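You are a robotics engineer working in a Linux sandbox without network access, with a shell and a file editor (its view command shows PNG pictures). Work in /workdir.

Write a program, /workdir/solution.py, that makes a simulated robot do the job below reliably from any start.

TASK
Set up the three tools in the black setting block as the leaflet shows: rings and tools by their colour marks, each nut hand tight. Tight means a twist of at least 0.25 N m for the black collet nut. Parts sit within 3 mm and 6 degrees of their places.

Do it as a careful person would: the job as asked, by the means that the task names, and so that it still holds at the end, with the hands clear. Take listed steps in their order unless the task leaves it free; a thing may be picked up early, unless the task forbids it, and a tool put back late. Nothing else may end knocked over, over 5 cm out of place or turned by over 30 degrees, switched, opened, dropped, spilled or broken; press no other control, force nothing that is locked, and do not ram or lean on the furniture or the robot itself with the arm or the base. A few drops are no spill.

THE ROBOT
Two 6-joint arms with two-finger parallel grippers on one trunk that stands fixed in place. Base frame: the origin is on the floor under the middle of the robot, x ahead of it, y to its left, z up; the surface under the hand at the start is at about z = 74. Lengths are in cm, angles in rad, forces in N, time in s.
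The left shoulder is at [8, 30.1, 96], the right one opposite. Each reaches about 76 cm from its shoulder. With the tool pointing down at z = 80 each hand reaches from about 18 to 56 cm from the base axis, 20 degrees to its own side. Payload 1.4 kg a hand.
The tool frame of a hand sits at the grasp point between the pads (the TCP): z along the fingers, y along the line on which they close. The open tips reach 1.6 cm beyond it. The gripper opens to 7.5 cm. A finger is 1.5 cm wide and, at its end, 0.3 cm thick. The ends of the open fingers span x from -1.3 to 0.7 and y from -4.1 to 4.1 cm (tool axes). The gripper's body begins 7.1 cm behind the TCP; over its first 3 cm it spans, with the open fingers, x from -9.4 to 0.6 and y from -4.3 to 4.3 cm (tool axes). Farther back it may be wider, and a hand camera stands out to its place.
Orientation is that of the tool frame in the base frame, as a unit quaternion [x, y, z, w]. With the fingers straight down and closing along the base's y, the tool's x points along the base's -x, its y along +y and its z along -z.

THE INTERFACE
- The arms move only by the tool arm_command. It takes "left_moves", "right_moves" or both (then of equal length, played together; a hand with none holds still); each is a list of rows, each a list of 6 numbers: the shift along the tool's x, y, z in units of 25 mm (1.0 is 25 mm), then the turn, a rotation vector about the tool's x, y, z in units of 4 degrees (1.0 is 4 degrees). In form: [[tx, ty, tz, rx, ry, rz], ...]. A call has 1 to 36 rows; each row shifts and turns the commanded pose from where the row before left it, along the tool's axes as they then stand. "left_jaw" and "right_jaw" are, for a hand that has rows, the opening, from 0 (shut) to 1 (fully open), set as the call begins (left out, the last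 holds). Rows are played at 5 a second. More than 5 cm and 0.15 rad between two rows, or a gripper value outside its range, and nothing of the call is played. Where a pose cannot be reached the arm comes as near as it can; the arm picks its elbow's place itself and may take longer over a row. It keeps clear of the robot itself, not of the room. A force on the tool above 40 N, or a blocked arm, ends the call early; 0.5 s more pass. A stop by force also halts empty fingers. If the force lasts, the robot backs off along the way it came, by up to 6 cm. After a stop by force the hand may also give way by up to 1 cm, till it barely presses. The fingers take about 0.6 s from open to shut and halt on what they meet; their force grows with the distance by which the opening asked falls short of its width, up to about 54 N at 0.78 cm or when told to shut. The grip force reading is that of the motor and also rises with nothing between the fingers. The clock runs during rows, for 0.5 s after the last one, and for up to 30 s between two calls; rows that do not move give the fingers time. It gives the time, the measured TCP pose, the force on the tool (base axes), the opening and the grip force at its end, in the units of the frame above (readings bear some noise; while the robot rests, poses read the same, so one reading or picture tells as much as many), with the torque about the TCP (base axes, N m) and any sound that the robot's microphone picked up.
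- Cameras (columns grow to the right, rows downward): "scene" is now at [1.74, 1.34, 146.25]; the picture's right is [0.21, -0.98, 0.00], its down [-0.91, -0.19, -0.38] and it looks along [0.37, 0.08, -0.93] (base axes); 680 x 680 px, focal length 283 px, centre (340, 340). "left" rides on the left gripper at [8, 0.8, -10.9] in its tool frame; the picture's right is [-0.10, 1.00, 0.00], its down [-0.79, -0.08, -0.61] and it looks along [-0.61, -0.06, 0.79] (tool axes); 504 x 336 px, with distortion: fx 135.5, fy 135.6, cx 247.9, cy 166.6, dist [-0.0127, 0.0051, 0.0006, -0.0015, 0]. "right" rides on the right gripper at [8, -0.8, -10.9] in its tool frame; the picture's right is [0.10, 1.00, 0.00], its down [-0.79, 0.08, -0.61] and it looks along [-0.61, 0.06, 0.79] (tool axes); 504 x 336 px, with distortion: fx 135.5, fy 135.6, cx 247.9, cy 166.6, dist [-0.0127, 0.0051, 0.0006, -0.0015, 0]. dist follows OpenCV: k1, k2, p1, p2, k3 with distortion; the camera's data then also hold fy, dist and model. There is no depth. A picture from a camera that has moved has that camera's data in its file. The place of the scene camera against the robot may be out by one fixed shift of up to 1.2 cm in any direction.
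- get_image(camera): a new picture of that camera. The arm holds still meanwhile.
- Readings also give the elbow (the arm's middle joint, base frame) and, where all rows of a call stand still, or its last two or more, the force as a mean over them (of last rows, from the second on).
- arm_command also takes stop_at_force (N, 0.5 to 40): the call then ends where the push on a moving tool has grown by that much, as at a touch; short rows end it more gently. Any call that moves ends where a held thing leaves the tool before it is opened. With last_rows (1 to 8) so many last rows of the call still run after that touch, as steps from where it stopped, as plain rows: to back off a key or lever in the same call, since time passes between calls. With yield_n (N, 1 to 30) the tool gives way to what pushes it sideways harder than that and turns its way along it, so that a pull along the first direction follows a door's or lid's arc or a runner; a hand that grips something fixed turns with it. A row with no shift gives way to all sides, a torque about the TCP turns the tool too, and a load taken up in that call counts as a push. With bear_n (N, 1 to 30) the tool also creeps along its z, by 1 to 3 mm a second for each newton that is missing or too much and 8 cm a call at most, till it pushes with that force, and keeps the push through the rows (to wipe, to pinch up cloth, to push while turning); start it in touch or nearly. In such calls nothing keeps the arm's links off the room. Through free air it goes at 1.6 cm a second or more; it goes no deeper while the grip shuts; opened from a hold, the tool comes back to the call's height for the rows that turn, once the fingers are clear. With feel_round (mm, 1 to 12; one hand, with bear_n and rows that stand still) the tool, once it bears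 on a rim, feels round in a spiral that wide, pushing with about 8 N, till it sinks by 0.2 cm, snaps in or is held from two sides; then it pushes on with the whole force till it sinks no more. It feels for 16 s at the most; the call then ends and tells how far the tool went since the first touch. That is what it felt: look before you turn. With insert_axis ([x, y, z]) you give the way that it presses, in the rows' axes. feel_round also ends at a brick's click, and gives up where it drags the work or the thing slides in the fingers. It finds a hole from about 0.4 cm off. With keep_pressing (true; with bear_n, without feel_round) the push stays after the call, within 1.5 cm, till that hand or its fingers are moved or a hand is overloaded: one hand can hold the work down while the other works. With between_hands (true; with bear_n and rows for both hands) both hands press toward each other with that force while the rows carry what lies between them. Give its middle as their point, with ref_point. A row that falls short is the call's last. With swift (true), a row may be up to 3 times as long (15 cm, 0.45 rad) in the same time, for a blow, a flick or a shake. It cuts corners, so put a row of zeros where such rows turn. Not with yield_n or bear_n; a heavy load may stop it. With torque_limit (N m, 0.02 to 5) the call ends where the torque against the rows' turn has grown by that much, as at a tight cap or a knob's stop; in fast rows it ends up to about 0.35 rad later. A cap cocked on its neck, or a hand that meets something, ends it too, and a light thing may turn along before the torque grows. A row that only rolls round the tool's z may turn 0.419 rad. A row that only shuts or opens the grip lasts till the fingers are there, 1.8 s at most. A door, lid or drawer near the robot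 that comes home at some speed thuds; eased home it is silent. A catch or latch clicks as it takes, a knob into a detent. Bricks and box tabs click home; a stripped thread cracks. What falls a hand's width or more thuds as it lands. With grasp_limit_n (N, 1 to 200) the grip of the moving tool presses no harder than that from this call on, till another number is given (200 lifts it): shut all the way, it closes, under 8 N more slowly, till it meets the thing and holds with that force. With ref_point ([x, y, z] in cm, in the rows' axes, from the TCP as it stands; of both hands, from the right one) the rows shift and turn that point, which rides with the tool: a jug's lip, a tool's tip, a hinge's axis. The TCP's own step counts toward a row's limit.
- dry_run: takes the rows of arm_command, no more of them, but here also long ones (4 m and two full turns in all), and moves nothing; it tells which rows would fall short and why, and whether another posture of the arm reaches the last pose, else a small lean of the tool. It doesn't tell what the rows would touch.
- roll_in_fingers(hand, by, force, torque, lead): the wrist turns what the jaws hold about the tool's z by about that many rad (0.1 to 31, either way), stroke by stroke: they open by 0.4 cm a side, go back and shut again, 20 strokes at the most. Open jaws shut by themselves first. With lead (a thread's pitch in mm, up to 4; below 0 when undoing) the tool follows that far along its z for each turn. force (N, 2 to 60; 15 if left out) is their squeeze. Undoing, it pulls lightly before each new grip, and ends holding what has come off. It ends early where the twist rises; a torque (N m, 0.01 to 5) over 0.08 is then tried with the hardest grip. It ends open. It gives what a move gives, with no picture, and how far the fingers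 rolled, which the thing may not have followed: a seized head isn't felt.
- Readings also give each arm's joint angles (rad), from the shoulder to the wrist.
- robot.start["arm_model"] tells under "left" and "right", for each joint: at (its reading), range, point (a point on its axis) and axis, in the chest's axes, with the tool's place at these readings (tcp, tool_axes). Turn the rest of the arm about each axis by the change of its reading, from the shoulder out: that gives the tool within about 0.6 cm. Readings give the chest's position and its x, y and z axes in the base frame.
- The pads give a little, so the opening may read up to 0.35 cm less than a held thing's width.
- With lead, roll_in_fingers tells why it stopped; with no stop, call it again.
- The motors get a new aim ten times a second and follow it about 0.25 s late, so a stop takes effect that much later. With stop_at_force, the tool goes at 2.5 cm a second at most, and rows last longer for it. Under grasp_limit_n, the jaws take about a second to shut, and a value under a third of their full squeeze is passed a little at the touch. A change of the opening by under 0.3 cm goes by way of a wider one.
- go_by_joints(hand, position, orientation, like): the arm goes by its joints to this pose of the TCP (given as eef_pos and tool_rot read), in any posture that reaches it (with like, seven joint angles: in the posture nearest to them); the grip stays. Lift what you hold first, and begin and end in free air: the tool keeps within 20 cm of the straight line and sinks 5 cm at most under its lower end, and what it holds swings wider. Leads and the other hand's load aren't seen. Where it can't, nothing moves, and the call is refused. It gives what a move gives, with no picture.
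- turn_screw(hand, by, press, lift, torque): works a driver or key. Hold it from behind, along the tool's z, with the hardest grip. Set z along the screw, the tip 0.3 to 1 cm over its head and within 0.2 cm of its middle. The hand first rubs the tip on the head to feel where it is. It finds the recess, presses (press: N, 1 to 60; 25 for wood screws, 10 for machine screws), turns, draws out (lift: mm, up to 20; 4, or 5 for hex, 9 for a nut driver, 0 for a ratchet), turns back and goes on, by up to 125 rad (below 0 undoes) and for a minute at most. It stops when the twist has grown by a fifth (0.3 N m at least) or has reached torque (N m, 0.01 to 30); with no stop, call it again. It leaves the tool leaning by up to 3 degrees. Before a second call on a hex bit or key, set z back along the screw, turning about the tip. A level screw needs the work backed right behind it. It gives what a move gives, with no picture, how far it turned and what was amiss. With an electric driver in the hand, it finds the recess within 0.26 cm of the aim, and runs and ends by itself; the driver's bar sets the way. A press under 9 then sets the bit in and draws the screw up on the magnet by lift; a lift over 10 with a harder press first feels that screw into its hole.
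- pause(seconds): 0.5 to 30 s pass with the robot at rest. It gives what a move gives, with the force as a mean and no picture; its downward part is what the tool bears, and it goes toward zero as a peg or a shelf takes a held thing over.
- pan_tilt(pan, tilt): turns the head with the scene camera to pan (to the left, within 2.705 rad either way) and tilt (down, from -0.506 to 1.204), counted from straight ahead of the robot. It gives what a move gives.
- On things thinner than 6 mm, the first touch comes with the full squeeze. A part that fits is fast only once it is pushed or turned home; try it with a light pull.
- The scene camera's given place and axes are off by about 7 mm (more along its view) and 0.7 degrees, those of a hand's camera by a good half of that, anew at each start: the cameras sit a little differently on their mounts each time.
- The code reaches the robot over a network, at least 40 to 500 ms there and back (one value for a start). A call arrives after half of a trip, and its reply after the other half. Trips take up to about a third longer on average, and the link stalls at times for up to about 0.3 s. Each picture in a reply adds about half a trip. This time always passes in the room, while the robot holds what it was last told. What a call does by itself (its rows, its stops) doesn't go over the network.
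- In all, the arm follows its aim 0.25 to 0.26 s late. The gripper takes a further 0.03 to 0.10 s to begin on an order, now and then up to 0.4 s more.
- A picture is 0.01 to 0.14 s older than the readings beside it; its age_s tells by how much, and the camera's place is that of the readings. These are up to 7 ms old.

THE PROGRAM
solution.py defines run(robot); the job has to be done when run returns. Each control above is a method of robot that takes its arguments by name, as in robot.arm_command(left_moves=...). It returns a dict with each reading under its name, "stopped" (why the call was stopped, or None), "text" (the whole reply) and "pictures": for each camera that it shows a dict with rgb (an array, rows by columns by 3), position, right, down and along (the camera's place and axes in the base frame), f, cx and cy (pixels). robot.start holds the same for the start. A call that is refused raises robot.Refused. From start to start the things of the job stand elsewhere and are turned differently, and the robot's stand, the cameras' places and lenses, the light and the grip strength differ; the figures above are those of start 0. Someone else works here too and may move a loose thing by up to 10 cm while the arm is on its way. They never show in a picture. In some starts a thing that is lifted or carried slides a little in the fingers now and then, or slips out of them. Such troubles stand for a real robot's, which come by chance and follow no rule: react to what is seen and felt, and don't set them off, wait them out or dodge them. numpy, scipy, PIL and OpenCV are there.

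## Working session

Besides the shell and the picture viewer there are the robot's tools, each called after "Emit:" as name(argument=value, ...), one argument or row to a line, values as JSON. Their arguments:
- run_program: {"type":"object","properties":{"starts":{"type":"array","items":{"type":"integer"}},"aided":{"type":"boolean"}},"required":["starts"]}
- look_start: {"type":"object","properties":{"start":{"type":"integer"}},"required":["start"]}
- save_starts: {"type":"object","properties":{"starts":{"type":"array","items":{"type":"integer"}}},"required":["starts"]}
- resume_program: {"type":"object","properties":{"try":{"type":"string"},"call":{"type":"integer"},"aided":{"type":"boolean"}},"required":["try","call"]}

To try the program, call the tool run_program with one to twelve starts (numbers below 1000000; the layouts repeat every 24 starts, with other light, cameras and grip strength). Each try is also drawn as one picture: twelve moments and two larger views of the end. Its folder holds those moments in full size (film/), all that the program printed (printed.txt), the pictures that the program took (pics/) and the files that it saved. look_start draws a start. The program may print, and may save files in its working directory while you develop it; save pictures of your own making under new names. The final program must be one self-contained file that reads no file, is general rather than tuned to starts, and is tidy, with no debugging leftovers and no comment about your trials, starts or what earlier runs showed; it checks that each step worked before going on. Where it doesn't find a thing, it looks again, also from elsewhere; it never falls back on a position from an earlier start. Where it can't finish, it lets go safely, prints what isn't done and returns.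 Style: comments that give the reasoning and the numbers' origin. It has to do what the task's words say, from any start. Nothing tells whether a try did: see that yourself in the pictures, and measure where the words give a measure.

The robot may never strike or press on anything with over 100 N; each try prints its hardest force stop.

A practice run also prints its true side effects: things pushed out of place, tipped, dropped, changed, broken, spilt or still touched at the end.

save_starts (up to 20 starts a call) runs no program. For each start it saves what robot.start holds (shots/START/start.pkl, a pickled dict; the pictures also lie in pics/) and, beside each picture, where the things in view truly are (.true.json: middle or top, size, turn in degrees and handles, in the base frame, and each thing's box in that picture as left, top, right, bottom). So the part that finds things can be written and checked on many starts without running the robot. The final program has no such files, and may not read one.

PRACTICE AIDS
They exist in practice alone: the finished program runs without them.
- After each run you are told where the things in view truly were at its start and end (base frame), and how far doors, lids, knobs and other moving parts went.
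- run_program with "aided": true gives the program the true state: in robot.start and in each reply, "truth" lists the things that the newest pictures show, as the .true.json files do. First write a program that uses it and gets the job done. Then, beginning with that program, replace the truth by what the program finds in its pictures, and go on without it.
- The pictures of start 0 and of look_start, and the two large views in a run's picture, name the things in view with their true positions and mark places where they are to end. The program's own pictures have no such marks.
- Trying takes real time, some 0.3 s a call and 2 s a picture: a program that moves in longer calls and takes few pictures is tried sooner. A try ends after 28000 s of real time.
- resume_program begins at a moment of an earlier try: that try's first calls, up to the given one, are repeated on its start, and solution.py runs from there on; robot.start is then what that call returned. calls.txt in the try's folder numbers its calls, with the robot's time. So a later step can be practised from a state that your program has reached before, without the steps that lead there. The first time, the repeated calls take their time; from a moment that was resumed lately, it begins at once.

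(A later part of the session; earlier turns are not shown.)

```bash
cd /workdir && cat src/c_arm.py src/d_parts.py
```

```text
# ---------------------------------------------------------------------------------------------
# The hands

OPEN = 7.5
# Edges of the left hand as its camera sees them (the right hand is the mirror image), triangulated at
# several openings: which finger (0: the motor behind them), two ends, the way out along y, points.
# A finger's y counts outward from its pad.
HAND_EDGES = ((-1, (0.58, 0.28, 1.20), (0.56, 0.60, -0.51), 1, 6), (-1, (0.59, 0.63, -1.07), (0.59, 2.17, -4.73), 1, 14),
              (1, (0.56, 0.31, 1.22), (0.57, 0.61, -0.48), 1, 6), (1, (0.57, 0.67, -1.06), (0.57, 1.83, -3.84), 1, 10),
              (-1, (-1.18, 0.0, 0.84), (-3.73, 0.12, -2.12), -1, 14), (1, (-1.15, 0.0, 0.84), (-3.64, 0.14, -2.02), -1, 14),
              (0, (-3.70, 2.65, -10.06), (-3.76, 2.72, -13.51), 1, 8), (0, (-3.76, -2.75, -10.09), (-3.73, -2.75, -13.52), -1, 8))
# A finger's sections from the tip back: z, how far it reaches along -x, its thickness. Its front is at x = 0.6.
FINGER = ((1.6, 0.9, 0.3), (0.4, 1.55, 0.45), (-0.8, 2.6, 0.7), (-2.0, 3.65, 1.1), (-3.3, 4.8, 1.65),
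          (-4.6, 9.4, 2.2), (-6.0, 9.4, 2.9))


def hand_outline(hand, opening):
    outline = Outline()
    for finger, a, b, out, n in HAND_EDGES:
        mirror, slide = np.array([1, (finger or 1) * SIDE[hand], 1]), abs(finger) * opening / 2 * EY
        outline.line((a + slide) * mirror, (b + slide) * mirror, n, out * EY * mirror, DARK)
    return outline


def hand_pieces(opening):
    """Corners of the convex pieces of a hand that its own camera sees, in tool axes."""
    pieces = [np.array([(x, s * (opening / 2 + y), z) for z, back, thick in FINGER[k:k + 2]
                        for x in (0.6, -back) for y in (0, thick)])
              for s in (1, -1) for k in range(len(FINGER) - 1)]
    for (x0, x1), half, (z0, z1) in (((-1.0, 0.6), 4.0, (-7.1, -5.8)), ((-9.4, 0.0), 4.4, (-8.5, -7.0)),
                                     ((-7.0, -2.5), 2.8, (-15.5, -8.5))):
        pieces.append(np.array([(x, y, z) for x in (x0, x1) for y in (-half, half) for z in (z0, z1)]))
    return pieces


def hand_balls(hand, opening):
    """Balls (x, y, z, radius) that enclose a hand and its wrist. Those behind the fingers are 0.5 cm oversize."""
    z, back, thick = np.array(FINGER)[::-1].T
    balls = [(9.0, 0.8 * SIDE[hand], -12.2, 2.5), (-CRANK, 0, -12.0, 4.3), (-CRANK, 0, -HAND, 5.5), (-CRANK, 0, -20.0, 5.5)]
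    balls += [(x, 0, -12.5, 1.7) for x in (1.0, 3.5, 6.0)]
    balls += [(x, y, -7.4, 2.1) for x in (-8.0, -CRANK, -0.8) for y in (-3, 0, 3)]
    for level in np.arange(1.35, -6.0, -0.7):
        reach, radius = np.interp(level, z, back), max(np.interp(level, z, thick) / 2, 0.25)
        balls += [(x, s * (opening / 2 + radius), level, radius) for s in (1, -1)
                  for x in np.linspace(0.6 - radius, radius - reach, int(reach / (radius + 0.6)) + 2)]
    return np.array(balls)


# ---------------------------------------------------------------------------------------------
# What an arm's readings truly mean

# Unknowns of one arm and their spread: six joint offsets, the backlash of six joints, and a turn and
# shift each of the shoulder and of the tool. The shoulder's shift takes up the scene camera's error too.
ARM_SPREAD = np.r_[[0.035] * 6, [0.002] * 6, [0.02] * 3, [1.5] * 3, [0.01] * 3, [0.2] * 3]
# What these leave unexplained is about 0.2 degrees and 0.7 mm at the tool, and changes with the posture.
LOCAL_SPREAD = np.r_[[0.0035] * 3, [0.07] * 3]
# Friction lets each joint rest this far behind its command (rad), measured by stepping to and fro.
PLAY = np.radians([0.25, 0.75, 0.7, 0.5, 0.45, 0.4])
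STIFFNESS = np.array([80.0, 80.0, 80.0, 10.0, 10.0, 10.0])             # N m per rad, from the sag under a chuck


def lever(point):
    """Carries a small turn and shift (see `nudged`) to a place that lies `point` away."""
    A = np.eye(6)
    A[3:, :3] = np.cross(np.eye(3), point).T
    return A


def between(A, B, step, turn):
    """Poses on the straight way from A (left out) to B."""
    d = difference(B, A)
    n = int(max(np.linalg.norm(d[3:]) / step, np.linalg.norm(d[:3]) / turn)) + 1
    return [nudged(A, d * k / n) for k in range(1, n + 1)]


def reading(reply, hand):
    return pose(Rotation.from_quat(reply[hand + "_tool_rot"]).as_matrix(), reply[hand + "_eef_pos"])


class Arm:
    def __init__(self, hand, start):
        self.hand = hand
        self.shoulder = pose(p=SHOULDER[hand])
        self.aim = reading(start, hand)
        self.mount = inv(self.aim) @ Shot(start["pictures"][hand]).C
        self.theta, self.covariance = np.zeros(24), np.diag(ARM_SPREAD ** 2)
        self.sightings = []
        self.way = np.zeros(6)                # -1 to 1: the way each joint last moved
        self.bias, self.play = np.zeros(6), PLAY.copy()
        self.force, self.exerted = np.zeros(3), np.zeros(3)             # asked of the hand, and so far ramped up
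        self.part, self.hold = None, None     # what the hand holds, and its pose in tool axes
        self.taken = None                     # the pose and place that it came from, and the tool's pose there
        self.read(start)
        self.wanted, self.local, self.local_q = self.q, np.zeros(6), self.q

    def read(self, reply):
        self.q = np.delete(reply[self.hand + "_joint angles"], 2)       # the third reading is always zero
        self.opening = reply[self.hand + "_opening"]

    def target(self, way):
        """The pose to command for the wanted readings. Each joint is led by its sag, by its play in this way,
        and by the stretch of its spring that gives the force asked of the hand."""
        points, axes, T = chain(self.hand, self.wanted)
        stretch = np.cross(axes, T[:3, 3] - points) @ self.exerted / 100 / STIFFNESS
        return forward(self.hand, np.clip(self.wanted + self.bias + self.play * way + stretch, Q_LOW, Q_HIGH))

    def commands(self, route):
        """Commanded poses, from the present one on, for as much of a route as one call holds. That much is
        taken off the route."""
        poses = [self.aim]
        while route and len(poses) < 31:
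            self.way = np.clip(self.way + (route[0] - self.wanted) / 0.0015, -1, 1)
            self.exerted = self.exerted + np.clip(self.force - self.exerted, -2.0, 2.0)    # 2 N a row is gentle
            self.wanted = route.pop(0)
            poses += between(poses[-1], self.target(self.way), 4.8, 0.145)      # just within a row's limits
        # An arm that ends a call 0.22 rad behind its command counts as blocked, and a chuck far out sags that
        # much. There the three lifting joints are eased to where their friction helps to bear it.
        if np.linalg.norm(difference(poses[-1], forward(self.hand, self.wanted))[:3]) > 0.17:
            poses += poses[-1:] * 3 + [self.target(np.r_[self.way[0], 0.5, 0.5, 0.5, self.way[4:]])]
        return poses

    def route(self, poses):
        """The readings for a list of true poses."""
        route, way, last = [], self.way, self.wanted
        for T in poses:
            q = self.joints(T, way)
            if not (np.all(q > Q_LOW) and np.all(q < Q_HIGH)):
                raise Trouble("a pose lies beyond the %s arm's reach" % self.hand)
            way = np.clip(way + (q - last) / 0.0015, -1, 1)
            last = self.joints(T, way)
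            route.append(q if np.isnan(last).any() else last)
            last = route[-1]
        return route

    def feel_friction(self):
        """After a move in free air, put what each joint fell short down to its sag and its play."""
        short = (self.wanted - self.q) * (np.abs(self.way) > 0.99)
        self.bias = np.clip(self.bias + 0.75 * short, -0.045, 0.045)
        self.play = np.clip(self.play + 0.15 * short * self.way, 0.4 * PLAY, 2 * PLAY)
        self.wanted = self.q

    def ends(self, theta):
        base = self.shoulder @ pose(rot(theta[12:15]), theta[15:18]) @ inv(self.shoulder)
        return base, pose(rot(theta[18:21]), theta[21:24])

    def model(self, q, way, theta):
        """The tool's true pose by the model, and how it changes with the unknowns."""
        points, axes, T = chain(self.hand, q + theta[:6] + theta[6:12] * way)
        base, tool = self.ends(theta)
        T, points, axes = base @ T @ tool, apply(base, points), axes @ base[:3, :3].T
        joints = np.hstack([axes, np.cross(axes, T[:3, 3] - points)]).T
        return T, np.hstack([joints, joints * way, lever(T[:3, 3] - points[0]), np.kron(np.eye(2), T[:3, :3])])

    def local_at(self, q):
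        """The last picture's leftover error holds for postures within about 0.4 rad of its own."""
        return self.local * np.exp(-np.sum((q - self.local_q) ** 2) / 0.4 ** 2)

    def true(self, q=None):
        q = self.q if q is None else q
        return nudged(self.model(q, self.way, self.theta)[0], self.local_at(q))

    def roughly(self, q):
        """True poses for a stack of readings, to within 2 mm."""
        base, tool = self.ends(self.theta)
        return base @ forward(self.hand, q + self.theta[:6]) @ tool

    def joints(self, T, way=0.0):
        """The readings at which the tool truly stands at T; NaN beyond the arm's length."""
        base, tool = self.ends(self.theta)
        offsets = self.theta[:6] + self.theta[6:12] * way
        q = inverse(self.hand, inv(base) @ T @ inv(tool)) - offsets
        if T.ndim == 2 and not np.isnan(q).any():
            q = inverse(self.hand, inv(base) @ nudged(T, -self.local_at(q)) @ inv(tool)) - offsets
        return q

    def camera(self):
        """The belief about the camera's pose, and its covariance."""
        J, T = self.model(self.q, self.way, self.theta)[1], self.true()
        A = lever(T[:3, :3] @ self.mount[:3, 3])
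        return T @ self.mount, A @ (J @ self.covariance @ J.T + np.diag((1.5 * LOCAL_SPREAD) ** 2)) @ A.T

    def learn(self, C, covariance):
        """Take in a measured camera pose, and fit the unknowns anew to all that has been measured."""
        T = C @ inv(self.mount)
        A = lever(T[:3, 3] - C[:3, 3])
        local = np.diag(LOCAL_SPREAD ** 2)
        self.sightings = self.sightings[:8] + self.sightings[8:][-50:]  # the first ones span the whole bench
        self.sightings.append((self.q, self.way.copy(), T, np.linalg.inv(A @ covariance @ A.T + local)))
        for _ in range(2):
            H, g = np.diag(ARM_SPREAD ** -2.0), -self.theta / ARM_SPREAD ** 2
            for k, (q, way, seen, information) in enumerate(self.sightings):
                predicted, J = self.model(q, way, self.theta)
                r = difference(seen, predicted)
                weight = 1 / (1 + r @ information @ r / 30) if len(self.sightings) > 8 else 1.0
                H += weight * J.T @ information @ J
                g += weight * J.T @ information @ r
            self.covariance = np.linalg.inv(H)
            self.theta = self.theta + self.covariance @ g
        left_over = difference(T, self.model(self.q, self.way, self.theta)[0])
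        self.local, self.local_q = local @ self.sightings[-1][3] @ left_over, self.q


# ---------------------------------------------------------------------------------------------
# The parts

MATERIALS = ("mirror", "grey", "dark", "gold") + COLOURS + ("wood",)
NOTHING = -1


def materials(shot):
    """How much each pixel looks like each material, 0 to 1. The bounds lie between the values that the
    surfaces show in balanced pictures: wood has a redness of 0.2 and a blueness of -0.28, steel 0.07 and -0.03.
    Upright steel mirrors the bench and has no look of its own."""
    def ramp(x, none, full):
        return np.clip((x - none) / (full - none), 0, 1)

    if shot.materials is None:
        rgb = np.log(shot.image + 0.06)
        light, red, blue = rgb.mean(axis=-1), rgb[..., 0] - rgb[..., 1], rgb[..., 2] - rgb[..., 1]
        warm = ramp(abs(red - 0.23), 0.3, 0.15)
        shot.materials = np.stack([
            np.zeros_like(light),
            ramp(abs(blue), 0.22, 0.09) * ramp(abs(red - 0.07), 0.25, 0.12) * ramp(light, -1.0, -0.5),
            ramp(light, -0.3, -1.0) * ramp(abs(red - 0.12), 0.45, 0.3) * ramp(abs(blue + 0.15), 0.55, 0.35),
            ramp(blue, -0.35, -0.6) * warm,
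            ramp(red, 0.35, 0.7) * ramp(blue, -0.7, -0.4),
            ramp(blue, -0.45, -0.8) * warm,
            ramp(red, 0.0, -0.35) * ramp(blue, 0.0, -0.2),
            ramp(abs(blue + 0.3), 0.17, 0.09) * ramp(abs(red - 0.2), 0.12, 0.06) * ramp(light, -1.1, -0.7)], axis=-1)
    return shot.materials


class Shape:
    """A turned part. Its profile runs from the foot up the outside and down the bore, as (radius,
    height, material up to the next corner); it was measured in close pictures. `tip` is how far above
    the foot the fingertips end, `seat` the foot's height over the bench in its place, and `gates`
    the heights at which it may catch on the way there. `lying` is the foot's height and the axis' tilt when it has toppled."""

    FINE = 0.025

    def __init__(self, name, step, profile, width, tip, seat, gates, lying, sure,
                 weight=0.5, squeeze=40, colour=None, flats=np.inf):
        self.name, self.step, self.colour, self.flats, self.sure = name, step, colour, flats, sure
        self.width, self.tip, self.seat, self.gates, self.lying = width, tip, seat, gates, lying
        self.weight, self.squeeze = weight, squeeze
        self.corners = np.array([corner[:2] for corner in profile])
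        self.material = np.array([MATERIALS.index(corner[2]) for corner in profile] + [NOTHING])
        self.radius, self.height = self.corners.max(axis=0)
        self.opening = width + 2.0
        self.slim = self.height > 6 * width                             # these stand only in the tool stand
        self.hover = max(self.height - tip + 1.5, 3.5)                  # from this far up the fingers clear its top
        self.sides = list(zip(self.corners, np.roll(self.corners, -1, axis=0)))
        self.normals = unit(np.array([(b[1] - a[1], a[0] - b[0]) for a, b in self.sides]))
        # The section as a picture: each cell inside holds the number of the nearest side.
        grid = np.stack(np.meshgrid(np.arange(0, self.radius + 0.1, self.FINE),
                                    np.arange(0, self.height + 0.1, self.FINE)), axis=-1)
        inside = cv2.fillPoly(np.zeros(grid.shape[:2], np.uint8), [np.round(self.corners / self.FINE).astype(np.int32)], 1)
        away = [np.linalg.norm(a + np.clip((grid - a) @ (b - a) / np.sum((b - a) ** 2), 0.02, 0.98)[..., None] * (b - a)
                               - grid, axis=-1) + 9 * (a[0] == b[0] == 0) for a, b in self.sides]
        self.section = np.where(inside, np.argmin(away, axis=0), NOTHING)
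        self.skin = np.vstack([self.circle(*(a + (b - a) * share), 0.35) for a, b in self.sides
                               for share in np.linspace(0, 1, int(np.linalg.norm(b - a) / 0.5) + 1, endpoint=False)])

    def grasp(self, heading, lean):
        """The tool's pose in the part's axes. The part's axis crosses the pads 0.7 cm from their ends, or
        1.1 cm where the part is tall enough."""
        R, pad = attitude(heading, lean), np.array([-0.1, 0, 0.9 if self.height < 5 else 0.5])
        corners = np.array([(x, 0, z) for z, back, _ in FINGER[:3] for x in (0.6, -back)]) - pad
        return pose(R, np.multiply.outer(self.tip - (R[..., 2, :] @ corners.T).min(axis=-1), EZ) - R @ pad)

    def circle(self, r, z, spacing):
        P = r * ring_of(int(2 * np.pi * r / spacing) + 1) + z * EZ
        P[:, 1] = np.clip(P[:, 1], -self.flats, self.flats)
        return P

    def side_at(self, P):
        """The side nearest to each point that lies inside the part."""
        rows, columns = self.section.shape
        r = np.minimum(np.hypot(P[..., 0], P[..., 1]) / self.FINE + 0.5, columns - 1).astype(int)
        z = np.clip(P[..., 2] / self.FINE + 0.5, -1, rows - 1)
        side, across = np.where(z < 0, NOTHING, self.section[z.astype(int), r]), np.abs(P[..., 1]) - self.flats
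        return np.where(across > 0, NOTHING, np.where(across > -0.06, np.minimum(side, 0), side))   # flats are as side 0

    def first_hit(self, eye, up, P):
        """Follow the rays from the eye through the points: the material that each meets, and how far past its point."""
        ray, reach = unit(P - eye), np.hypot(self.radius, self.height / 2)
        depth = ((self.height / 2 * EZ - P) * ray).sum(axis=1)[:, None] + np.arange(-reach, reach, 0.06)
        sides = self.side_at((P[:, None] + depth[..., None] * ray[:, None]).astype(np.float32))
        rows, first = np.arange(len(P)), np.argmax(sides != NOTHING, axis=1)
        side, depth = sides[rows, first], depth[rows, first]
        return self.shown(side, P + depth[:, None] * ray, eye, up), np.where(side == NOTHING, np.inf, depth)

    def shown(self, sides, P, eye, up):
        """The material that these sides show at the points P. Steel that has toppled looks grey only
        where it mirrors the room above."""
        material = self.material[sides]
        if abs(up[2]) > 0.7:
            return material
        normal = self.normals[sides][..., :1] * unit(P * (1, 1, 0)) + self.normals[sides][..., 1:] * EZ
        view = unit(eye - P)
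        facing = (normal * view).sum(axis=-1)
        return np.where((material == 0) | (material == 1), 2 * facing * (normal @ up) > view @ up, material)

    def edges(self, eye, up):
        """Points and directions of all rims and limbs, and of the bands of light on toppled steel."""
        for side, ((r0, z0), (r1, z1)) in enumerate(self.sides):
            if r0 > 0.45:
                P = self.circle(r0, z0, 0.3)
                yield P, np.roll(P, -1, axis=0) - np.roll(P, 1, axis=0)
            if z1 - z0 < 0.45:
                continue
            cosine = (r0 + (r1 - r0) * (eye[2] - z0) / (z1 - z0)) / np.hypot(*eye[:2])
            ways = [about(2, np.arctan2(eye[1], eye[0]) + turn * np.arccos(cosine))[:, 0] for turn in (1, -1) if abs(cosine) < 1]
            round_about = ring_of(120)
            looks = self.shown(np.full(120, side), (r0 + r1) / 2 * round_about + (z0 + z1) / 2 * EZ, eye, up)
            for u in ways + list(round_about[looks != np.roll(looks, 1)]):
                if max(r0, r1) * abs(u[1]) < self.flats:
                    share = np.arange(0.15, z1 - z0 - 0.1, 0.25) / (z1 - z0)
                    yield (np.outer(r0 + (r1 - r0) * share, u) + np.outer(z0 + (z1 - z0) * share, EZ),
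                           np.tile((r1 - r0) * u + (z1 - z0) * EZ, (len(share), 1)))

    def outline(self, T, shot):
        """The edges that the picture shows of the part at pose T, with the materials on their two sides."""
        eye, up = apply(inv(T), shot.C[:3, 3]), T[2, :3]
        P, along = map(np.vstack, zip(*self.edges(eye, up)))
        out = unit(np.cross(along, P - eye))
        (a, depth_a), (b, depth_b) = self.first_hit(eye, up, P - 0.1 * out), self.first_hit(eye, up, P + 0.1 * out)
        swap = (depth_b < depth_a) & ((a == NOTHING) | (b != 0)) | (a == 0) & (b != NOTHING)
        a, b, out[swap] = np.where(swap, b, a), np.where(swap, a, b), -out[swap]
        ok = (a != b) & (np.minimum(depth_a, depth_b) > -0.7) & shot.sees(apply(T, P))
        outline = Outline()
        outline.add(P[ok], unit(along[ok]), out[ok], (0, 0, 0))
        return outline.placed(T), np.maximum(np.c_[a, b][ok], 0)


def tool(name, colour, head, width, lying):
    shank = [(0, 0, "mirror"), (0.58, 0, "mirror"), (0.58, 4.05, colour)]
    return Shape(name, "tool", shank + head, width, 5.5, 8.4, (12.3, 11.8), lying, 0.27, colour=colour)


SHAPES = [
    Shape("collet chuck", "chuck",
          [(0, 0, "mirror"), (2.2, 0, "mirror"), (2.3, 3.2, "mirror"), (3.12, 3.2, "mirror"), (3.15, 5.75, "grey"),
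           (2.0, 5.8, "mirror"), (2.0, 8.1, "grey"), (1.57, 8.1, "grey"), (1.55, 9.75, "grey"), (1.22, 9.78, "dark"),
           (0.9, 7.4, "dark"), (0, 7.4, "dark")], 4.0, 6.05, 1.0, (4.0,), (2.65, 90), 0.16, 6.6, 200, flats=2.65),
    Shape("spring collet", "collet",
          [(0.55, 0, "mirror"), (0.9, 0, "mirror"), (1.25, 2.5, "mirror"), (1.2, 3.1, "grey"), (1.05, 3.4, "grey"),
           (0.58, 3.35, "dark")], 2.5, 2.05, 8.4, (10.8,), (0.85, 82), 0.38),
    Shape("collet nut", "nut",
          [(1.6, 0, "dark"), (2.1, 0, "dark"), (2.1, 1.8, "dark"), (1.95, 1.85, "dark"), (1.87, 2.3, "dark"),
           (0.9, 2.3, "dark"), (0.9, 1.8, "dark"), (1.6, 1.8, "dark")], 4.2, 0.45, 10.75, (11.8,), (2.1, 90), 0.31, 1.0),
    tool("twist drill", "red", [(0.58, 5.55, "gold"), (0.48, 11.1, "gold"), (0, 11.4, "gold")], 1.2, (0.58, 90)),
    tool("countersink", "yellow", [(0.58, 5.7, "dark"), (1.2, 6.1, "dark"), (1.25, 7.2, "dark"), (0, 8.5, "dark")],
         2.5, (0.55, 83)),
    tool("edge finder", "green", [(0.58, 5.65, "dark"), (0.85, 5.7, "dark"), (0.85, 8.6, "dark"), (0.2, 8.8, "mirror"),
                                  (0.2, 10.4, "mirror"), (0.4, 10.8, "mirror"), (0, 11.2, "mirror")], 1.7, (0.55, 87)),
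] + [Shape(c + " ring", "ring", [(2.1, 0, c), (2.65, 0, c), (2.6, 1.36, c), (2.12, 1.4, c)],
           5.3, 0.2, 6.8, (10.8, 9.1), (2.65, 90), 0.33, 0.1, 35, c) for c in COLOURS]
CHUCK, COLLET, NUT = SHAPES[:3]
STEPS = ("chuck", "ring", "collet", "nut", "tool")                       # the leaflet's order


def evidence(shape, T, shots, nudges=np.zeros((1, 6))):
    """For each small move of the part about its middle: how well the two sides of its outline show the
    materials that they should (-1 to 1). Also the weight of what is in view."""
    middle, total, weight = apply(T, shape.height / 2 * EZ), np.zeros(len(nudges)), 0.0
    for shot in shots:
        sharpness = shot.focal[0] / np.linalg.norm(middle - shot.C[:3, 3])          # px per cm
        if sharpness < 2.5:
            continue
        outline, sides = shape.outline(T, shot)
        outline, sides = outline.keep(sides[:, 0] > 0), sides[sides[:, 0] > 0]
        if not len(sides):
            continue
        across = max(1.1, 0.16 * sharpness) * outline.drawn(shot)[1][:, None]
        uv = shot.project(outline.P[:, None] + nudges[:, 3:] + np.cross(nudges[:, :3], (outline.P - middle)[:, None]))
        step = sample(materials(shot), uv - across) - sample(materials(shot), uv + across)
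        rows = np.arange(len(sides))
        g = (step[rows, :, sides[:, 0]] - step[rows, :, sides[:, 1]]) / (1 + (sides[:, 1:] > 0))
        total, weight = total + min(sharpness, 8) * g.sum(axis=0), weight + min(sharpness, 8) * len(g)
    return total / max(weight, 60.0), weight


def moved(shape, T, x):
    """The pose after a turn x[:3] about the part's middle and a shift x[3:]."""
    half = pose(p=shape.height / 2 * EZ)
    return nudged(T @ half, x) @ inv(half)


def search(shape, T, shots, spread, rounds=(1.0, 0.35)):
    """The best of poses drawn round T, in narrowing rounds. The columns of `spread` are the ways the pose may be off."""
    draws = np.random.default_rng(1).uniform(-1.7, 1.7, (300, spread.shape[1]))
    draws[0] = 0
    for scale in rounds:
        nudges = scale * draws @ spread.T
        scores = evidence(shape, T, shots, nudges)[0]
        T = moved(shape, T, nudges[np.argmax(scores)])
    return T, scores.max()


def fit_part(shape, T, shots, spread, reaches=(3, 2, 2)):
    """Fit the outline to the pictures' edges. Returns the pose and the share of the points that lie on an edge."""
    x, information, share = np.zeros(spread.shape[1]), np.eye(spread.shape[1]), 0.0
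    for reach in reaches:
        at, seen, count = moved(shape, T, spread @ x), [], 0
        for shot in shots:
            outline = shape.outline(at, shot)[0]
            if len(outline.P):
                index, found, normal = outline.match(shot, shot.C, reach)
                seen.append((shot, apply(inv(at), outline.P[index]), found, normal))
                count += len(outline.P)
        if count < 10:
            return T, 0.0
        x, _, r = robust_fit(lambda v: np.concatenate([
            ((shot.project(apply(moved(shape, T, spread @ v), P)) - found) * normal).sum(axis=1)
            for shot, P, found, normal in seen]), x, np.zeros(len(x)), information, reach / 3, sigma=1.5)
        share = (np.abs(r) < 1.0).sum() / count
    return moved(shape, T, spread @ x), share


def freedom(**ways):
    """A `spread` from named ways in the base frame: turns rx, ry, rz (rad) and shifts x, y, z (cm)."""
    return np.array([size * np.eye(6)[("rx", "ry", "rz", "x", "y", "z").index(way)] for way, size in ways.items()]).T


def settled(shape, T, shots, doubt):
    """A resting part's pose, fitted from a guess that is off by about `doubt` (cm), and the evidence for it."""
    upright = abs(T[2, 2]) > 0.9
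    ways = dict(x=doubt, y=doubt) if upright else dict(x=doubt, y=doubt, rz=0.3 * doubt)
    T, score = search(shape, T, shots, freedom(**ways))
    if score > 0.7 * shape.sure:
        if shape is CHUCK and upright:
            turns = spun(T, np.radians(np.arange(-90, 90, 10)))
            T, ways["rz"] = max(turns, key=lambda U: evidence(shape, U, shots)[0][0]), 0.3
        T = fit_part(shape, T, shots, 0.6 * freedom(**ways))[0]
        score = max(score, evidence(shape, T, shots)[0][0])
    return T, score


def standing(shape, seat, shots):
    """How high a part stands over its seat, and the evidence that it is there at all."""
    T, score = search(shape, raised(seat, 1.0), shots, freedom(x=0.06, y=0.06, z=1.2), (1.0, 0.3))
    T = fit_part(shape, T, shots, freedom(x=0.05, y=0.05, z=0.3))[0]
    return T[2, 3] - seat[2, 3], max(score, evidence(shape, T, shots)[0][0])


def centred(hold):
    """A pose in tool axes as the closed pads leave it: the part's axis lies midway between them."""
    axis = hold[:3, 2] * (1, 0, 1)
    return pose(rot(np.cross(hold[:3, 2], axis / np.linalg.norm(axis))) @ hold[:3, :3], hold[:3, 3] * (1, 0, 1))


def in_hand(shape, T, hold, shot):
    """A held part's pose in tool axes, and the evidence for it. One picture can't tell lower from nearer, but
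    between the pads a part only slides the way its weight pulls, or swings about them."""
    def ways(slide, swing):
        pivot = np.r_[T[:3, 1], np.cross(T[:3, 1], apply(T @ hold, shape.height / 2 * EZ) - apply(T, 0.8 * EZ))]
        return np.array([np.r_[0, 0, 0, 0.04 * np.cross(EZ, T[:3, 1])], np.r_[0, 0, 0, slide * EZ], swing * pivot]).T

    fits = [fit_part(shape, T @ hold, [shot], ways(0.2, 0.015)),
            fit_part(shape, search(shape, T @ hold, [shot], ways(0.6, 0.17), (1.0, 0.5, 0.2))[0], [shot], ways(0.2, 0.1))]
    scores = [evidence(shape, U, [shot])[0][0] + share for U, share in fits]
    best = int(scores[1] > scores[0] + 0.2)                             # a swing has to show clearly
    return inv(T) @ fits[best][0], scores[best]
```

```bash
cd /workdir && cat src/e_bench.py src/f_plan.py
```

```text
# ---------------------------------------------------------------------------------------------
# What stands on the bench

class Part:
    def __init__(self, shape, T):
        self.shape, self.T = shape, T
        self.place, self.home = None, False   # the colour of the place where it sits, and whether right down
        self.turned, self.tight = 0.0, False  # of a nut

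    def sit(self, place, seat, height):
        """Pictures give the height to about 0.25 cm; parts that catch on the way stand 0.9 cm high or more."""
        self.place, self.home = place, height < 0.55
        self.T = seat if self.home else raised(seat, height)

    @property
    def done(self):
        return self.home and self.shape.colour in (None, self.place)


class Volume:
    """What the pictures show at each point of the space over the bench: the mean look of each material, and
    whether any of them sees bare wood through the point."""

    X, Y, Z, STEP = np.arange(21.0, 88.0, 0.5), np.arange(-72.0, 72.0, 0.5), np.arange(0.5, 12.0, 1.0), 0.5

    def __init__(self, shots):
        self.shots = shots
        P = np.stack(np.meshgrid(self.X, self.Y, TABLE + self.Z, indexing="ij"), axis=-1).astype(np.float32)
        total, count = np.zeros(P.shape[:3] + (len(MATERIALS),), np.float32), np.zeros(P.shape[:3], np.float32)
        bare = np.zeros(P.shape[:3], np.float32)
        for shot in shots:
            sharpness = shot.focal[0] / np.linalg.norm(P - shot.C[:3, 3], axis=-1)
            near = (sharpness > 2.3) & ((P - shot.C[:3, 3]) @ shot.C[:3, 2] > 1.0)
            uv = shot.project(P[near])
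            weight, look = shot.open_at(uv) * sharpness[near], sample(materials(shot), uv)
            total[near] += weight[:, None] * look
            count[near] += weight
            bare[near] = np.maximum(bare[near], look[:, -1] * (weight > 0))
        self.look = np.ascontiguousarray((total / np.maximum(count, 1.0)[..., None]).transpose(3, 2, 0, 1))
        self.covered = (count[..., 0] > 0) & ((bare[..., 0] < 0.5) | (self.look[-1, 0] < 0.2))

    def response(self, shape, rest):
        """For each place on the bench, how much more the part's surfaces show there than round about."""
        material, depth = shape.first_hit(apply(inv(rest), (-25, 0, TABLE + 60)), rest[2, :3], shape.skin)
        P, material = apply(rest, shape.skin[abs(depth) < 0.15]), material[abs(depth) < 0.15]
        total, kinds = 0.0, set(material[material > 0])
        for kind in kinds:
            level = np.clip(P[material == kind, 2] - TABLE, 0, len(self.Z) - 1).astype(int)
            cell = np.round(P[material == kind, :2] / self.STEP).astype(int) + 16
            for z in set(level):
                kernel = np.zeros((33, 33), np.float32)
                np.add.at(kernel, tuple(cell[level == z].T), 1 / len(level) / len(kinds))
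                total = total + cv2.filter2D(self.look[kind, z], -1, kernel)
        return total - cv2.GaussianBlur(total, (0, 0), 4.0)

    def proposals(self, shape, rests):
        """Poses at which the part may rest in one of these ways, the likeliest first."""
        responses = np.array([self.response(shape, rest) for rest in rests])
        best = responses.max(axis=0)
        peaks = np.argwhere((best == cv2.dilate(best, np.ones((7, 7)))) & (best > 0.03))
        return [shifted(rests[np.argmax(responses[:, i, j])], (self.X[i], self.Y[j], 0))
                for i, j in sorted(peaks, key=lambda peak: -best[tuple(peak)])]

    def nearest(self, point):
        """The five pictures that show this point best."""
        return sorted((shot for shot in self.shots if shot.sees(point[None])[0]),
                      key=lambda shot: np.linalg.norm(point - shot.C[:3, 3]) / shot.focal[0])[:5]


def rests(shape, upright):
    """Poses over the origin in which the part can rest on the bench."""
    if upright:
        return [pose(p=(TABLE + 0.5 * shape.slim) * EZ)]                # the tool stand's holes have a floor
    height, tilt = shape.lying
    turned = attitude(np.radians(np.arange(0, 360, 22.5)), np.radians(180 - tilt))
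    return [pose(R, (TABLE + height) * EZ - shape.height / 2 * R[:, 2] * (1, 1, 0)) for R in turned]


CELL, CORNER = 0.4, np.array([10.0, -85.0])
GRID = np.mgrid[CORNER[0]:95:CELL, CORNER[1]:85:CELL, 0:1][..., 0].transpose(1, 2, 0)


def cells(P):
    index = np.clip(np.round((P[..., :2] - CORNER) / CELL), 0, np.subtract(GRID.shape[:2], 1)).astype(int)
    return index[..., 0], index[..., 1]


class Space:
    """Distances from what stands on the bench, given its heights: one plan view for each level."""

    LEVELS = np.r_[0:7:0.5, 7:21:1.0, 21:28:2.0].astype(np.float32)

    def __init__(self, height):
        self.away = CELL * np.dstack([cv2.distanceTransform(np.uint8(height <= low), cv2.DIST_L2, 5).clip(0, 99)
                                      for low in self.LEVELS[:-1]])

    def gap(self, T, balls):
        """The least clearance of these balls at each tool pose. Fingers may come 1 cm nearer to the bare bench."""
        P = apply(T, balls[:, :3]).astype(np.float32)
        z = P[..., 2] - TABLE
        squares = self.away[cells(P)] ** 2 + np.maximum(z[..., None] - self.LEVELS[1:], 0) ** 2
        return (np.minimum(np.sqrt(squares.min(axis=-1)), z + (balls[:, 3] < 0.9)) - balls[:, 3]).min(axis=-1)


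class Bench:
    def __init__(self, origin):
        self.origin, self.parts = origin, []
        self.fixed, self.clutter = None, None

    def seat(self, shape, colour):
        """A part's pose in its place. The chuck's flats face the lugs, which stand ahead of and behind the bore."""
        return pose(about(2, np.pi / 2), self.origin + (0, BORE_Y[colour], shape.seat))

    def stack(self, colour):
        return sorted((part for part in self.parts if part.place == colour), key=lambda part: STEPS.index(part.shape.step))

    def has(self, step, colour):
        return any(part.shape.step == step and part.done for part in self.stack(colour))

    def outline(self, eye):
        return bench_outline(self.origin, eye, [colour for colour in COLOURS if not self.stack(colour)])

    def furniture(self, shots):
        """Heights of the block, the leaflet, the leaflets of the work places on either side, and the robot's trunk."""
        def sheet(depth):
            return np.clip(depth * 26.5 / 14.6 + 0.5, 0, 26.5)

        leaflet = slide(leaflet_outline(), shots, self.origin + (11, 0, 0), (7, 12), np.radians(np.arange(-7.5, 8, 2.5)))
        x, y, _ = np.moveaxis(GRID - self.origin, -1, 0)
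        depth, across, _ = np.moveaxis(apply(inv(leaflet), GRID), -1, 0)
        block, lugs = (abs(x) < 4.1) & (abs(y) < 14.5), (abs(x) > 2.4) & (abs((y + 5) % 10 - 5) < 1.9)
        return np.max([1.5 * ((abs(x) < 4.9) & (abs(y) < 16.5)), block * (4.0 + 1.4 * lugs),
                       sheet(depth) * (abs(across) < 21.2) * (depth < 19.5), sheet(x - 12) * (abs(y) > 54),
                       30.0 * (GRID[..., 0] < 14.5) * (abs(GRID[..., 1]) < 22)], axis=0)

    def heights(self, parts):
        height = np.zeros(GRID.shape[:2], np.float32)
        for part in parts:
            P = apply(part.T, part.shape.skin)
            np.maximum.at(height, cells(P), P[:, 2] - TABLE)
        return cv2.morphologyEx(height, cv2.MORPH_CLOSE, np.ones((3, 3)))

    def space(self, without=(), built=False):
        """The room without these parts; `built`: as it will be once the chucks have their nuts on."""
        parts = [part for part in self.parts if part not in without]
        parts += [Part(shape, self.seat(shape, colour)) for shape in (CHUCK, NUT) for colour in COLOURS if built]
        return Space(np.max([self.fixed, self.clutter, self.heights(parts)], axis=0))

    def find(self, volume, shape, count, upright):
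        """Add up to `count` parts of one shape: the proposals in free places whose outlines fit best."""
        taken, found = cv2.dilate(np.maximum(self.fixed, self.heights(self.parts)), np.ones((3, 3))) > 0, []
        for T in volume.proposals(shape, rests(shape, upright)):
            middle = apply(T, shape.height / 2 * EZ)
            if taken[cells(middle)] or not -24.5 < middle[0] - self.origin[0] < 33:
                continue
            found.append(settled(shape, T, volume.nearest(middle), 0.45))
            sure = sum(score > 1.15 * shape.sure for _, score in found)
            if len(found) >= (3 + 2 * count if sure >= count else 30):
                break
        chosen = []
        for T, score in sorted(found, key=lambda fit: -fit[1]):
            if score > shape.sure and all(np.linalg.norm(T[:2, 3] - part.T[:2, 3]) > 1.8 * shape.radius for part in chosen):
                chosen.append(Part(shape, T))
        self.parts += chosen[:count]

    def find_seated(self, volume, shape):
        """Look for a part on top of the places that are ready for it."""
        for colour in COLOURS:
            seat = self.seat(shape, colour)
            if self.lacking(shape) and len(self.stack(colour)) == STEPS.index(shape.step):
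                height, score = standing(shape, seat, volume.nearest(apply(seat, shape.height / 2 * EZ)))
                if score > max(0.8 * shape.sure, 0.22):
                    self.parts.append(Part(shape, seat))
                    self.parts[-1].sit(colour, seat, height)

    def lacking(self, shape):
        return (1 if shape.colour else 3) - sum(part.shape is shape for part in self.parts)

    def take_in(self, shots):
        """Find all loose parts anew, and whatever else lies about."""
        if self.fixed is None:
            self.fixed = self.furniture(shots[::2])
        volume = Volume(shots)
        self.parts = [part for part in self.parts if part.place]
        for upright in (True, False):
            for shape in sorted(SHAPES, key=lambda shape: -shape.height * shape.radius):
                if not upright:
                    self.find_seated(volume, shape)
                if self.lacking(shape):
                    self.find(volume, shape, self.lacking(shape), upright)
        # Whatever else hides the wood is clutter. Between the tapes the tool stand, 3 cm high, is the
        # tallest; the neighbouring work places have parts of up to 6.2 cm.
        at = (GRID[..., :2] - (volume.X[0], volume.Y[0]))[..., ::-1] / volume.STEP
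        covered = cv2.remap(np.uint8(volume.covered), at.astype(np.float32), None, cv2.INTER_NEAREST) > 0
        known = np.maximum(self.fixed, self.heights(part for part in self.parts if part.shape.step != "tool"))
        x, y, _ = np.moveaxis(GRID - self.origin, -1, 0)
        covered &= (cv2.dilate(known, np.ones((5, 5))) == 0) & (abs(abs(y) - 41) > 1.5) & (x > -23)
        self.clutter = cv2.morphologyEx(np.uint8(covered), cv2.MORPH_OPEN, np.ones((2, 2))) * np.where(abs(y) < 41, 3.0, 6.5)


# ---------------------------------------------------------------------------------------------
# Choosing grasps and ways

LEANS = np.radians(np.r_[0, 10, 18, 25, 30:66:3])
HEADINGS = np.radians(np.arange(-180, 180, 10))
CARRY_GAP = 2.2                               # cm; the tool strays by about 1 cm on the way


def strain(arm, T, rise, space, opening):
    """A cost for each tool pose, also to be reached from `rise` above. It grows near the joints' ends, with a
    bent wrist and near other things, and is infinite where the pose can't be had."""
    q = arm.joints(T)
    room = np.minimum(leeway(q), leeway(arm.joints(raised(T, rise))) + 0.03)
    gap = np.full(room.shape, -9.0)
    gap[room > 0.06] = space.gap(T[room > 0.06], hand_balls(arm.hand, opening))
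    cost = (6 * np.maximum(0.35 - room, 0) + 4 * np.maximum(1.4 - gap, 0) ** 2
            + 0.5 * (q[..., 4] - np.pi / 2) ** 2 + 0.1 * q[..., 5] ** 2)
    return np.where(gap > -0.4, cost, np.inf)                          # the balls are oversize by that much


def spins(shape):
    """The turns about its axis that leave a part the same, in steps of HEADINGS."""
    return (0, len(HEADINGS) // 2) if shape is CHUCK else range(len(HEADINGS))


def rise_over(shape, goal):
    """How high over its goal a part is brought before it is lowered."""
    return max(shape.gates[0] - shape.seat + 1.5, shape.hover) if goal[2, 3] > TABLE + 0.7 else shape.hover


class Move:
    """One carry of a part: with which arm and grasp, to which pose, and to which colour's place (None: the bench)."""

    def __init__(self, cost, part, arm, grasp, goal, place):
        self.cost, self.part, self.arm, self.grasp, self.goal, self.place = cost, part, arm, grasp, goal, place


class Planner:
    """Rates the ways of taking one part from pose to pose, in the room that the other things leave."""

    STOPOVER = 5.0                            # the cost of setting the part down and taking it anew

    def __init__(self, bench, arms, part):
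        self.bench, self.arms, self.part, self.shape = bench, arms, part, part.shape
        self.grasps = self.shape.grasp(HEADINGS, LEANS[:, None])
        self.spaces = {}
        self.from_here = self.taking(part.T, part.place)

    def space(self, place):
        if place not in self.spaces:
            self.spaces[place] = self.bench.space([self.part] + (self.bench.stack(place) if place else []))
        return self.spaces[place]

    def table(self, T, space, rise):
        """The strain of each arm, lean and heading, with the part at T."""
        return np.array([strain(arm, T @ self.grasps, rise, space, self.shape.opening) for arm in self.arms])

    def taking(self, T, place):
        """At a lean of some 20 degrees the camera has both the part and the block in view."""
        return self.table(T, self.space(place), self.shape.hover) + (LEANS[:, None] - 0.35) ** 2

    def putting(self, T, place):
        """The strain at the best of the spins that the goal allows."""
        table = self.table(T, self.space(place), rise_over(self.shape, T))
        return np.min([np.roll(table, k, axis=-1) for k in spins(self.shape)], axis=0)

    def move(self, costs, goal, place):
        arm, lean, heading = np.unravel_index(np.argmin(costs), costs.shape)
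        return Move(costs.min(), self.part, self.arms[arm], self.grasps[lean, heading], goal, place)

    def stopovers(self):
        """Where the part can wait for another grasp: on a free patch of the bench, or, a tool, in an empty chuck."""
        if self.shape.step == "tool":
            yield from ((self.bench.seat(self.shape, colour), colour) for colour in COLOURS
                        if any(part.shape is NUT for part in self.bench.stack(colour)[-1:]))
            if self.shape.slim:
                return
        ahead = GRID[..., 0] - self.bench.origin[0]
        free = self.space(None).away[..., 0] * (ahead > -20) * (ahead < 0)
        for _ in range(8):
            at = np.unravel_index(np.argmax(np.minimum(free, 7) - 0.06 * abs(GRID[..., 1])), free.shape)
            if free[at] > self.shape.radius + 2:
                turns = (0, np.pi / 3, -np.pi / 3) if self.shape is CHUCK else (0,)
                yield from ((pose(about(2, turn), GRID[at] + TABLE * EZ), None) for turn in turns)
            free = free * (np.linalg.norm(GRID - GRID[at], axis=-1) > 6)

    def detour(self, colour):
        """The best move to a stopover on the way to this colour's place."""
        last = self.putting(self.bench.seat(self.shape, colour), colour)
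        moves = [self.move(self.from_here + self.putting(T, place) + (self.taking(T, place) + last).min() + self.STOPOVER,
                           T, place) for T, place in self.stopovers() if place != colour]
        return min(moves, key=lambda move: move.cost, default=self.move(last + np.inf, None, None))

    def toward(self, colour):
        """The next move toward this colour's place."""
        seat = self.bench.seat(self.shape, colour)
        direct = self.move(self.from_here + self.putting(seat, colour), seat, colour)
        return direct if direct.cost < self.STOPOVER + 1 else min(direct, self.detour(colour), key=lambda move: move.cost)

    def walled_in(self):
        """Whether the chucks, once set up, will be in the way of taking this part."""
        later = self.table(self.part.T, self.bench.space([self.part], built=True), self.shape.hover)
        return later.min() > self.from_here.min() + 3


def next_move(bench, arms, step):
    """The move to make next in this step of the leaflet, or None when the step is done."""
    todo = [colour for colour in COLOURS if not bench.has(step, colour)]
    if not todo:
        return None
    if step == "chuck" and len(todo) == 3:    # what stands behind the block is fetched while it still can be
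        for part in sorted(bench.parts, key=lambda part: part.shape is CHUCK):
            planner = Planner(bench, arms, part) if part.T[0, 3] > bench.origin[0] else None
            if planner and planner.walled_in():
                moves = map(planner.toward, todo) if part.shape is CHUCK else [planner.detour(part.shape.colour or "yellow")]
                move = min(moves, key=lambda move: move.cost)
                if np.isfinite(move.cost):
                    return move
    planners = [Planner(bench, arms, part) for part in bench.parts if part.shape.step == step and not part.done]
    moves = {(i, j): planner.toward(colour) for i, planner in enumerate(planners)
             for j, colour in enumerate(todo)
             if planner.shape.colour in (None, colour) and all(part.done or part is planner.part for part in bench.stack(colour))}
    costs = np.full((len(planners), len(todo)), 999.0)
    for pair, move in moves.items():
        costs[pair] = min(move.cost, 99)
    shared_out = [moves[pair] for pair in zip(*linear_sum_assignment(costs)) if costs[pair] < 99]
    if not shared_out:
        raise Trouble("no %s in sight and reach for the %s place" % (step, todo[0]))
    # A tool that has to wait in another's chuck goes first, and on from there at once.
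    return min(shared_out, key=lambda move: move.cost - 50 * any(
        place not in (None, move.part.shape.colour or place) for place in (move.place, move.part.place)))


def paced(arm, vias):
    """Rows of readings through the vias: at most 3.2 cm and 0.1 rad a row, with corners and ends rounded off."""
    rows = [vias[0]] * 5
    for a, b in zip(vias, vias[1:]):
        T = arm.roughly(np.linspace(a, b, 9))
        way = np.linalg.norm(np.diff(T[:, :3, 3], axis=0), axis=1).max()
        turn = np.linalg.norm(rotvec(T[1:, :3, :3] @ T[:-1, :3, :3].swapaxes(1, 2)), axis=1).max()
        rows += list(np.linspace(a, b, int(np.ceil(max(8 * way / 3.2, 8 * turn / 0.1, np.abs(b - a).max() / 0.13))) + 1)[1:])
    rows = np.array(rows + [vias[-1]] * 4)
    return sum(weight * rows[k:len(rows) - 4 + k] for k, weight in enumerate((0.1, 0.25, 0.3, 0.25, 0.1)))[1:]


def drawn_in(arm, T, inward=0.0, room=0.1):
    """The posture for a pose that is drawn toward the shoulder by `inward`, or further till it leaves the
    joints that much room. None where that can't be had."""
    toward = (SHOULDER[arm.hand] - T[:3, 3]) * (1, 1, 0)
    options = arm.joints(shifted(T, np.outer(inward + np.arange(0, 14, 1.0), toward / np.linalg.norm(toward))))
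    good = leeway(options) > room
    return options[np.argmax(good)] if good.any() else None


def lifted(arm, q, height, inward):
    """The posture with the tool brought up to this height and drawn in; q itself where that can't be had."""
    T = arm.roughly(q)
    higher = drawn_in(arm, raised(T, max(height - T[2, 3], 0)), inward, min(0.1, leeway(q) - 0.01))
    return q if higher is None else higher


def find_way(arm, goal, space, balls):
    """The lowest way from the arm's posture to the goal posture that keeps clear. Near its ends, where things
    may be closer anyway, the clearance only has to grow."""
    start, best = arm.wanted, (-np.inf, None)
    lowest = min(arm.roughly(start)[2, 3], arm.roughly(goal)[2, 3])
    for inward in (0, 7, 15):
        for height in np.arange(lowest, max(112, lowest + 1), 2.5):
            rows = paced(arm, [start, lifted(arm, start, height, inward), lifted(arm, goal, height, inward), goal])
            ends = np.vstack([start, rows])
            T = arm.roughly(np.linspace(ends[:-1], ends[1:], 3, axis=1).reshape(-1, 6))
            gap, P = space.gap(T, balls), T[:, :3, 3]
            wanted = np.minimum(CARRY_GAP, np.minimum(*(gap[k] - 0.4 + 0.25 * np.linalg.norm(P - P[k], axis=1) for k in (0, -1))))
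            if (gap >= wanted).all():
                return rows
            best = max(best, ((gap - wanted).min(), rows), key=lambda way: way[0])
    if best[0] < -1.0:
        raise Trouble("no clear way for the %s arm" % arm.hand)
    return best[1]


def best_stroke(arms, foot, space, leans):
    """The arm, the lean, and the first and last heading with which a nut can be turned furthest at a time."""
    strokes = []
    for arm in arms:
        grips = shifted(NUT.grasp(HEADINGS, leans[:, None]), foot)
        for lean, costs in zip(leans, strain(arm, grips, 0.5, space, NUT.opening)):
            for k in range(len(HEADINGS)):
                n = int(np.cumprod(costs[k:k + 19] < 2.6).sum())
                if n > 3:
                    strokes.append((n - 2 * costs[k:k + n].mean(), arm, lean, HEADINGS[k + n - 1], HEADINGS[k]))
    if not strokes:
        raise Trouble("no arm can turn the nut")
    return max(strokes, key=lambda stroke: stroke[0])[1:]
```

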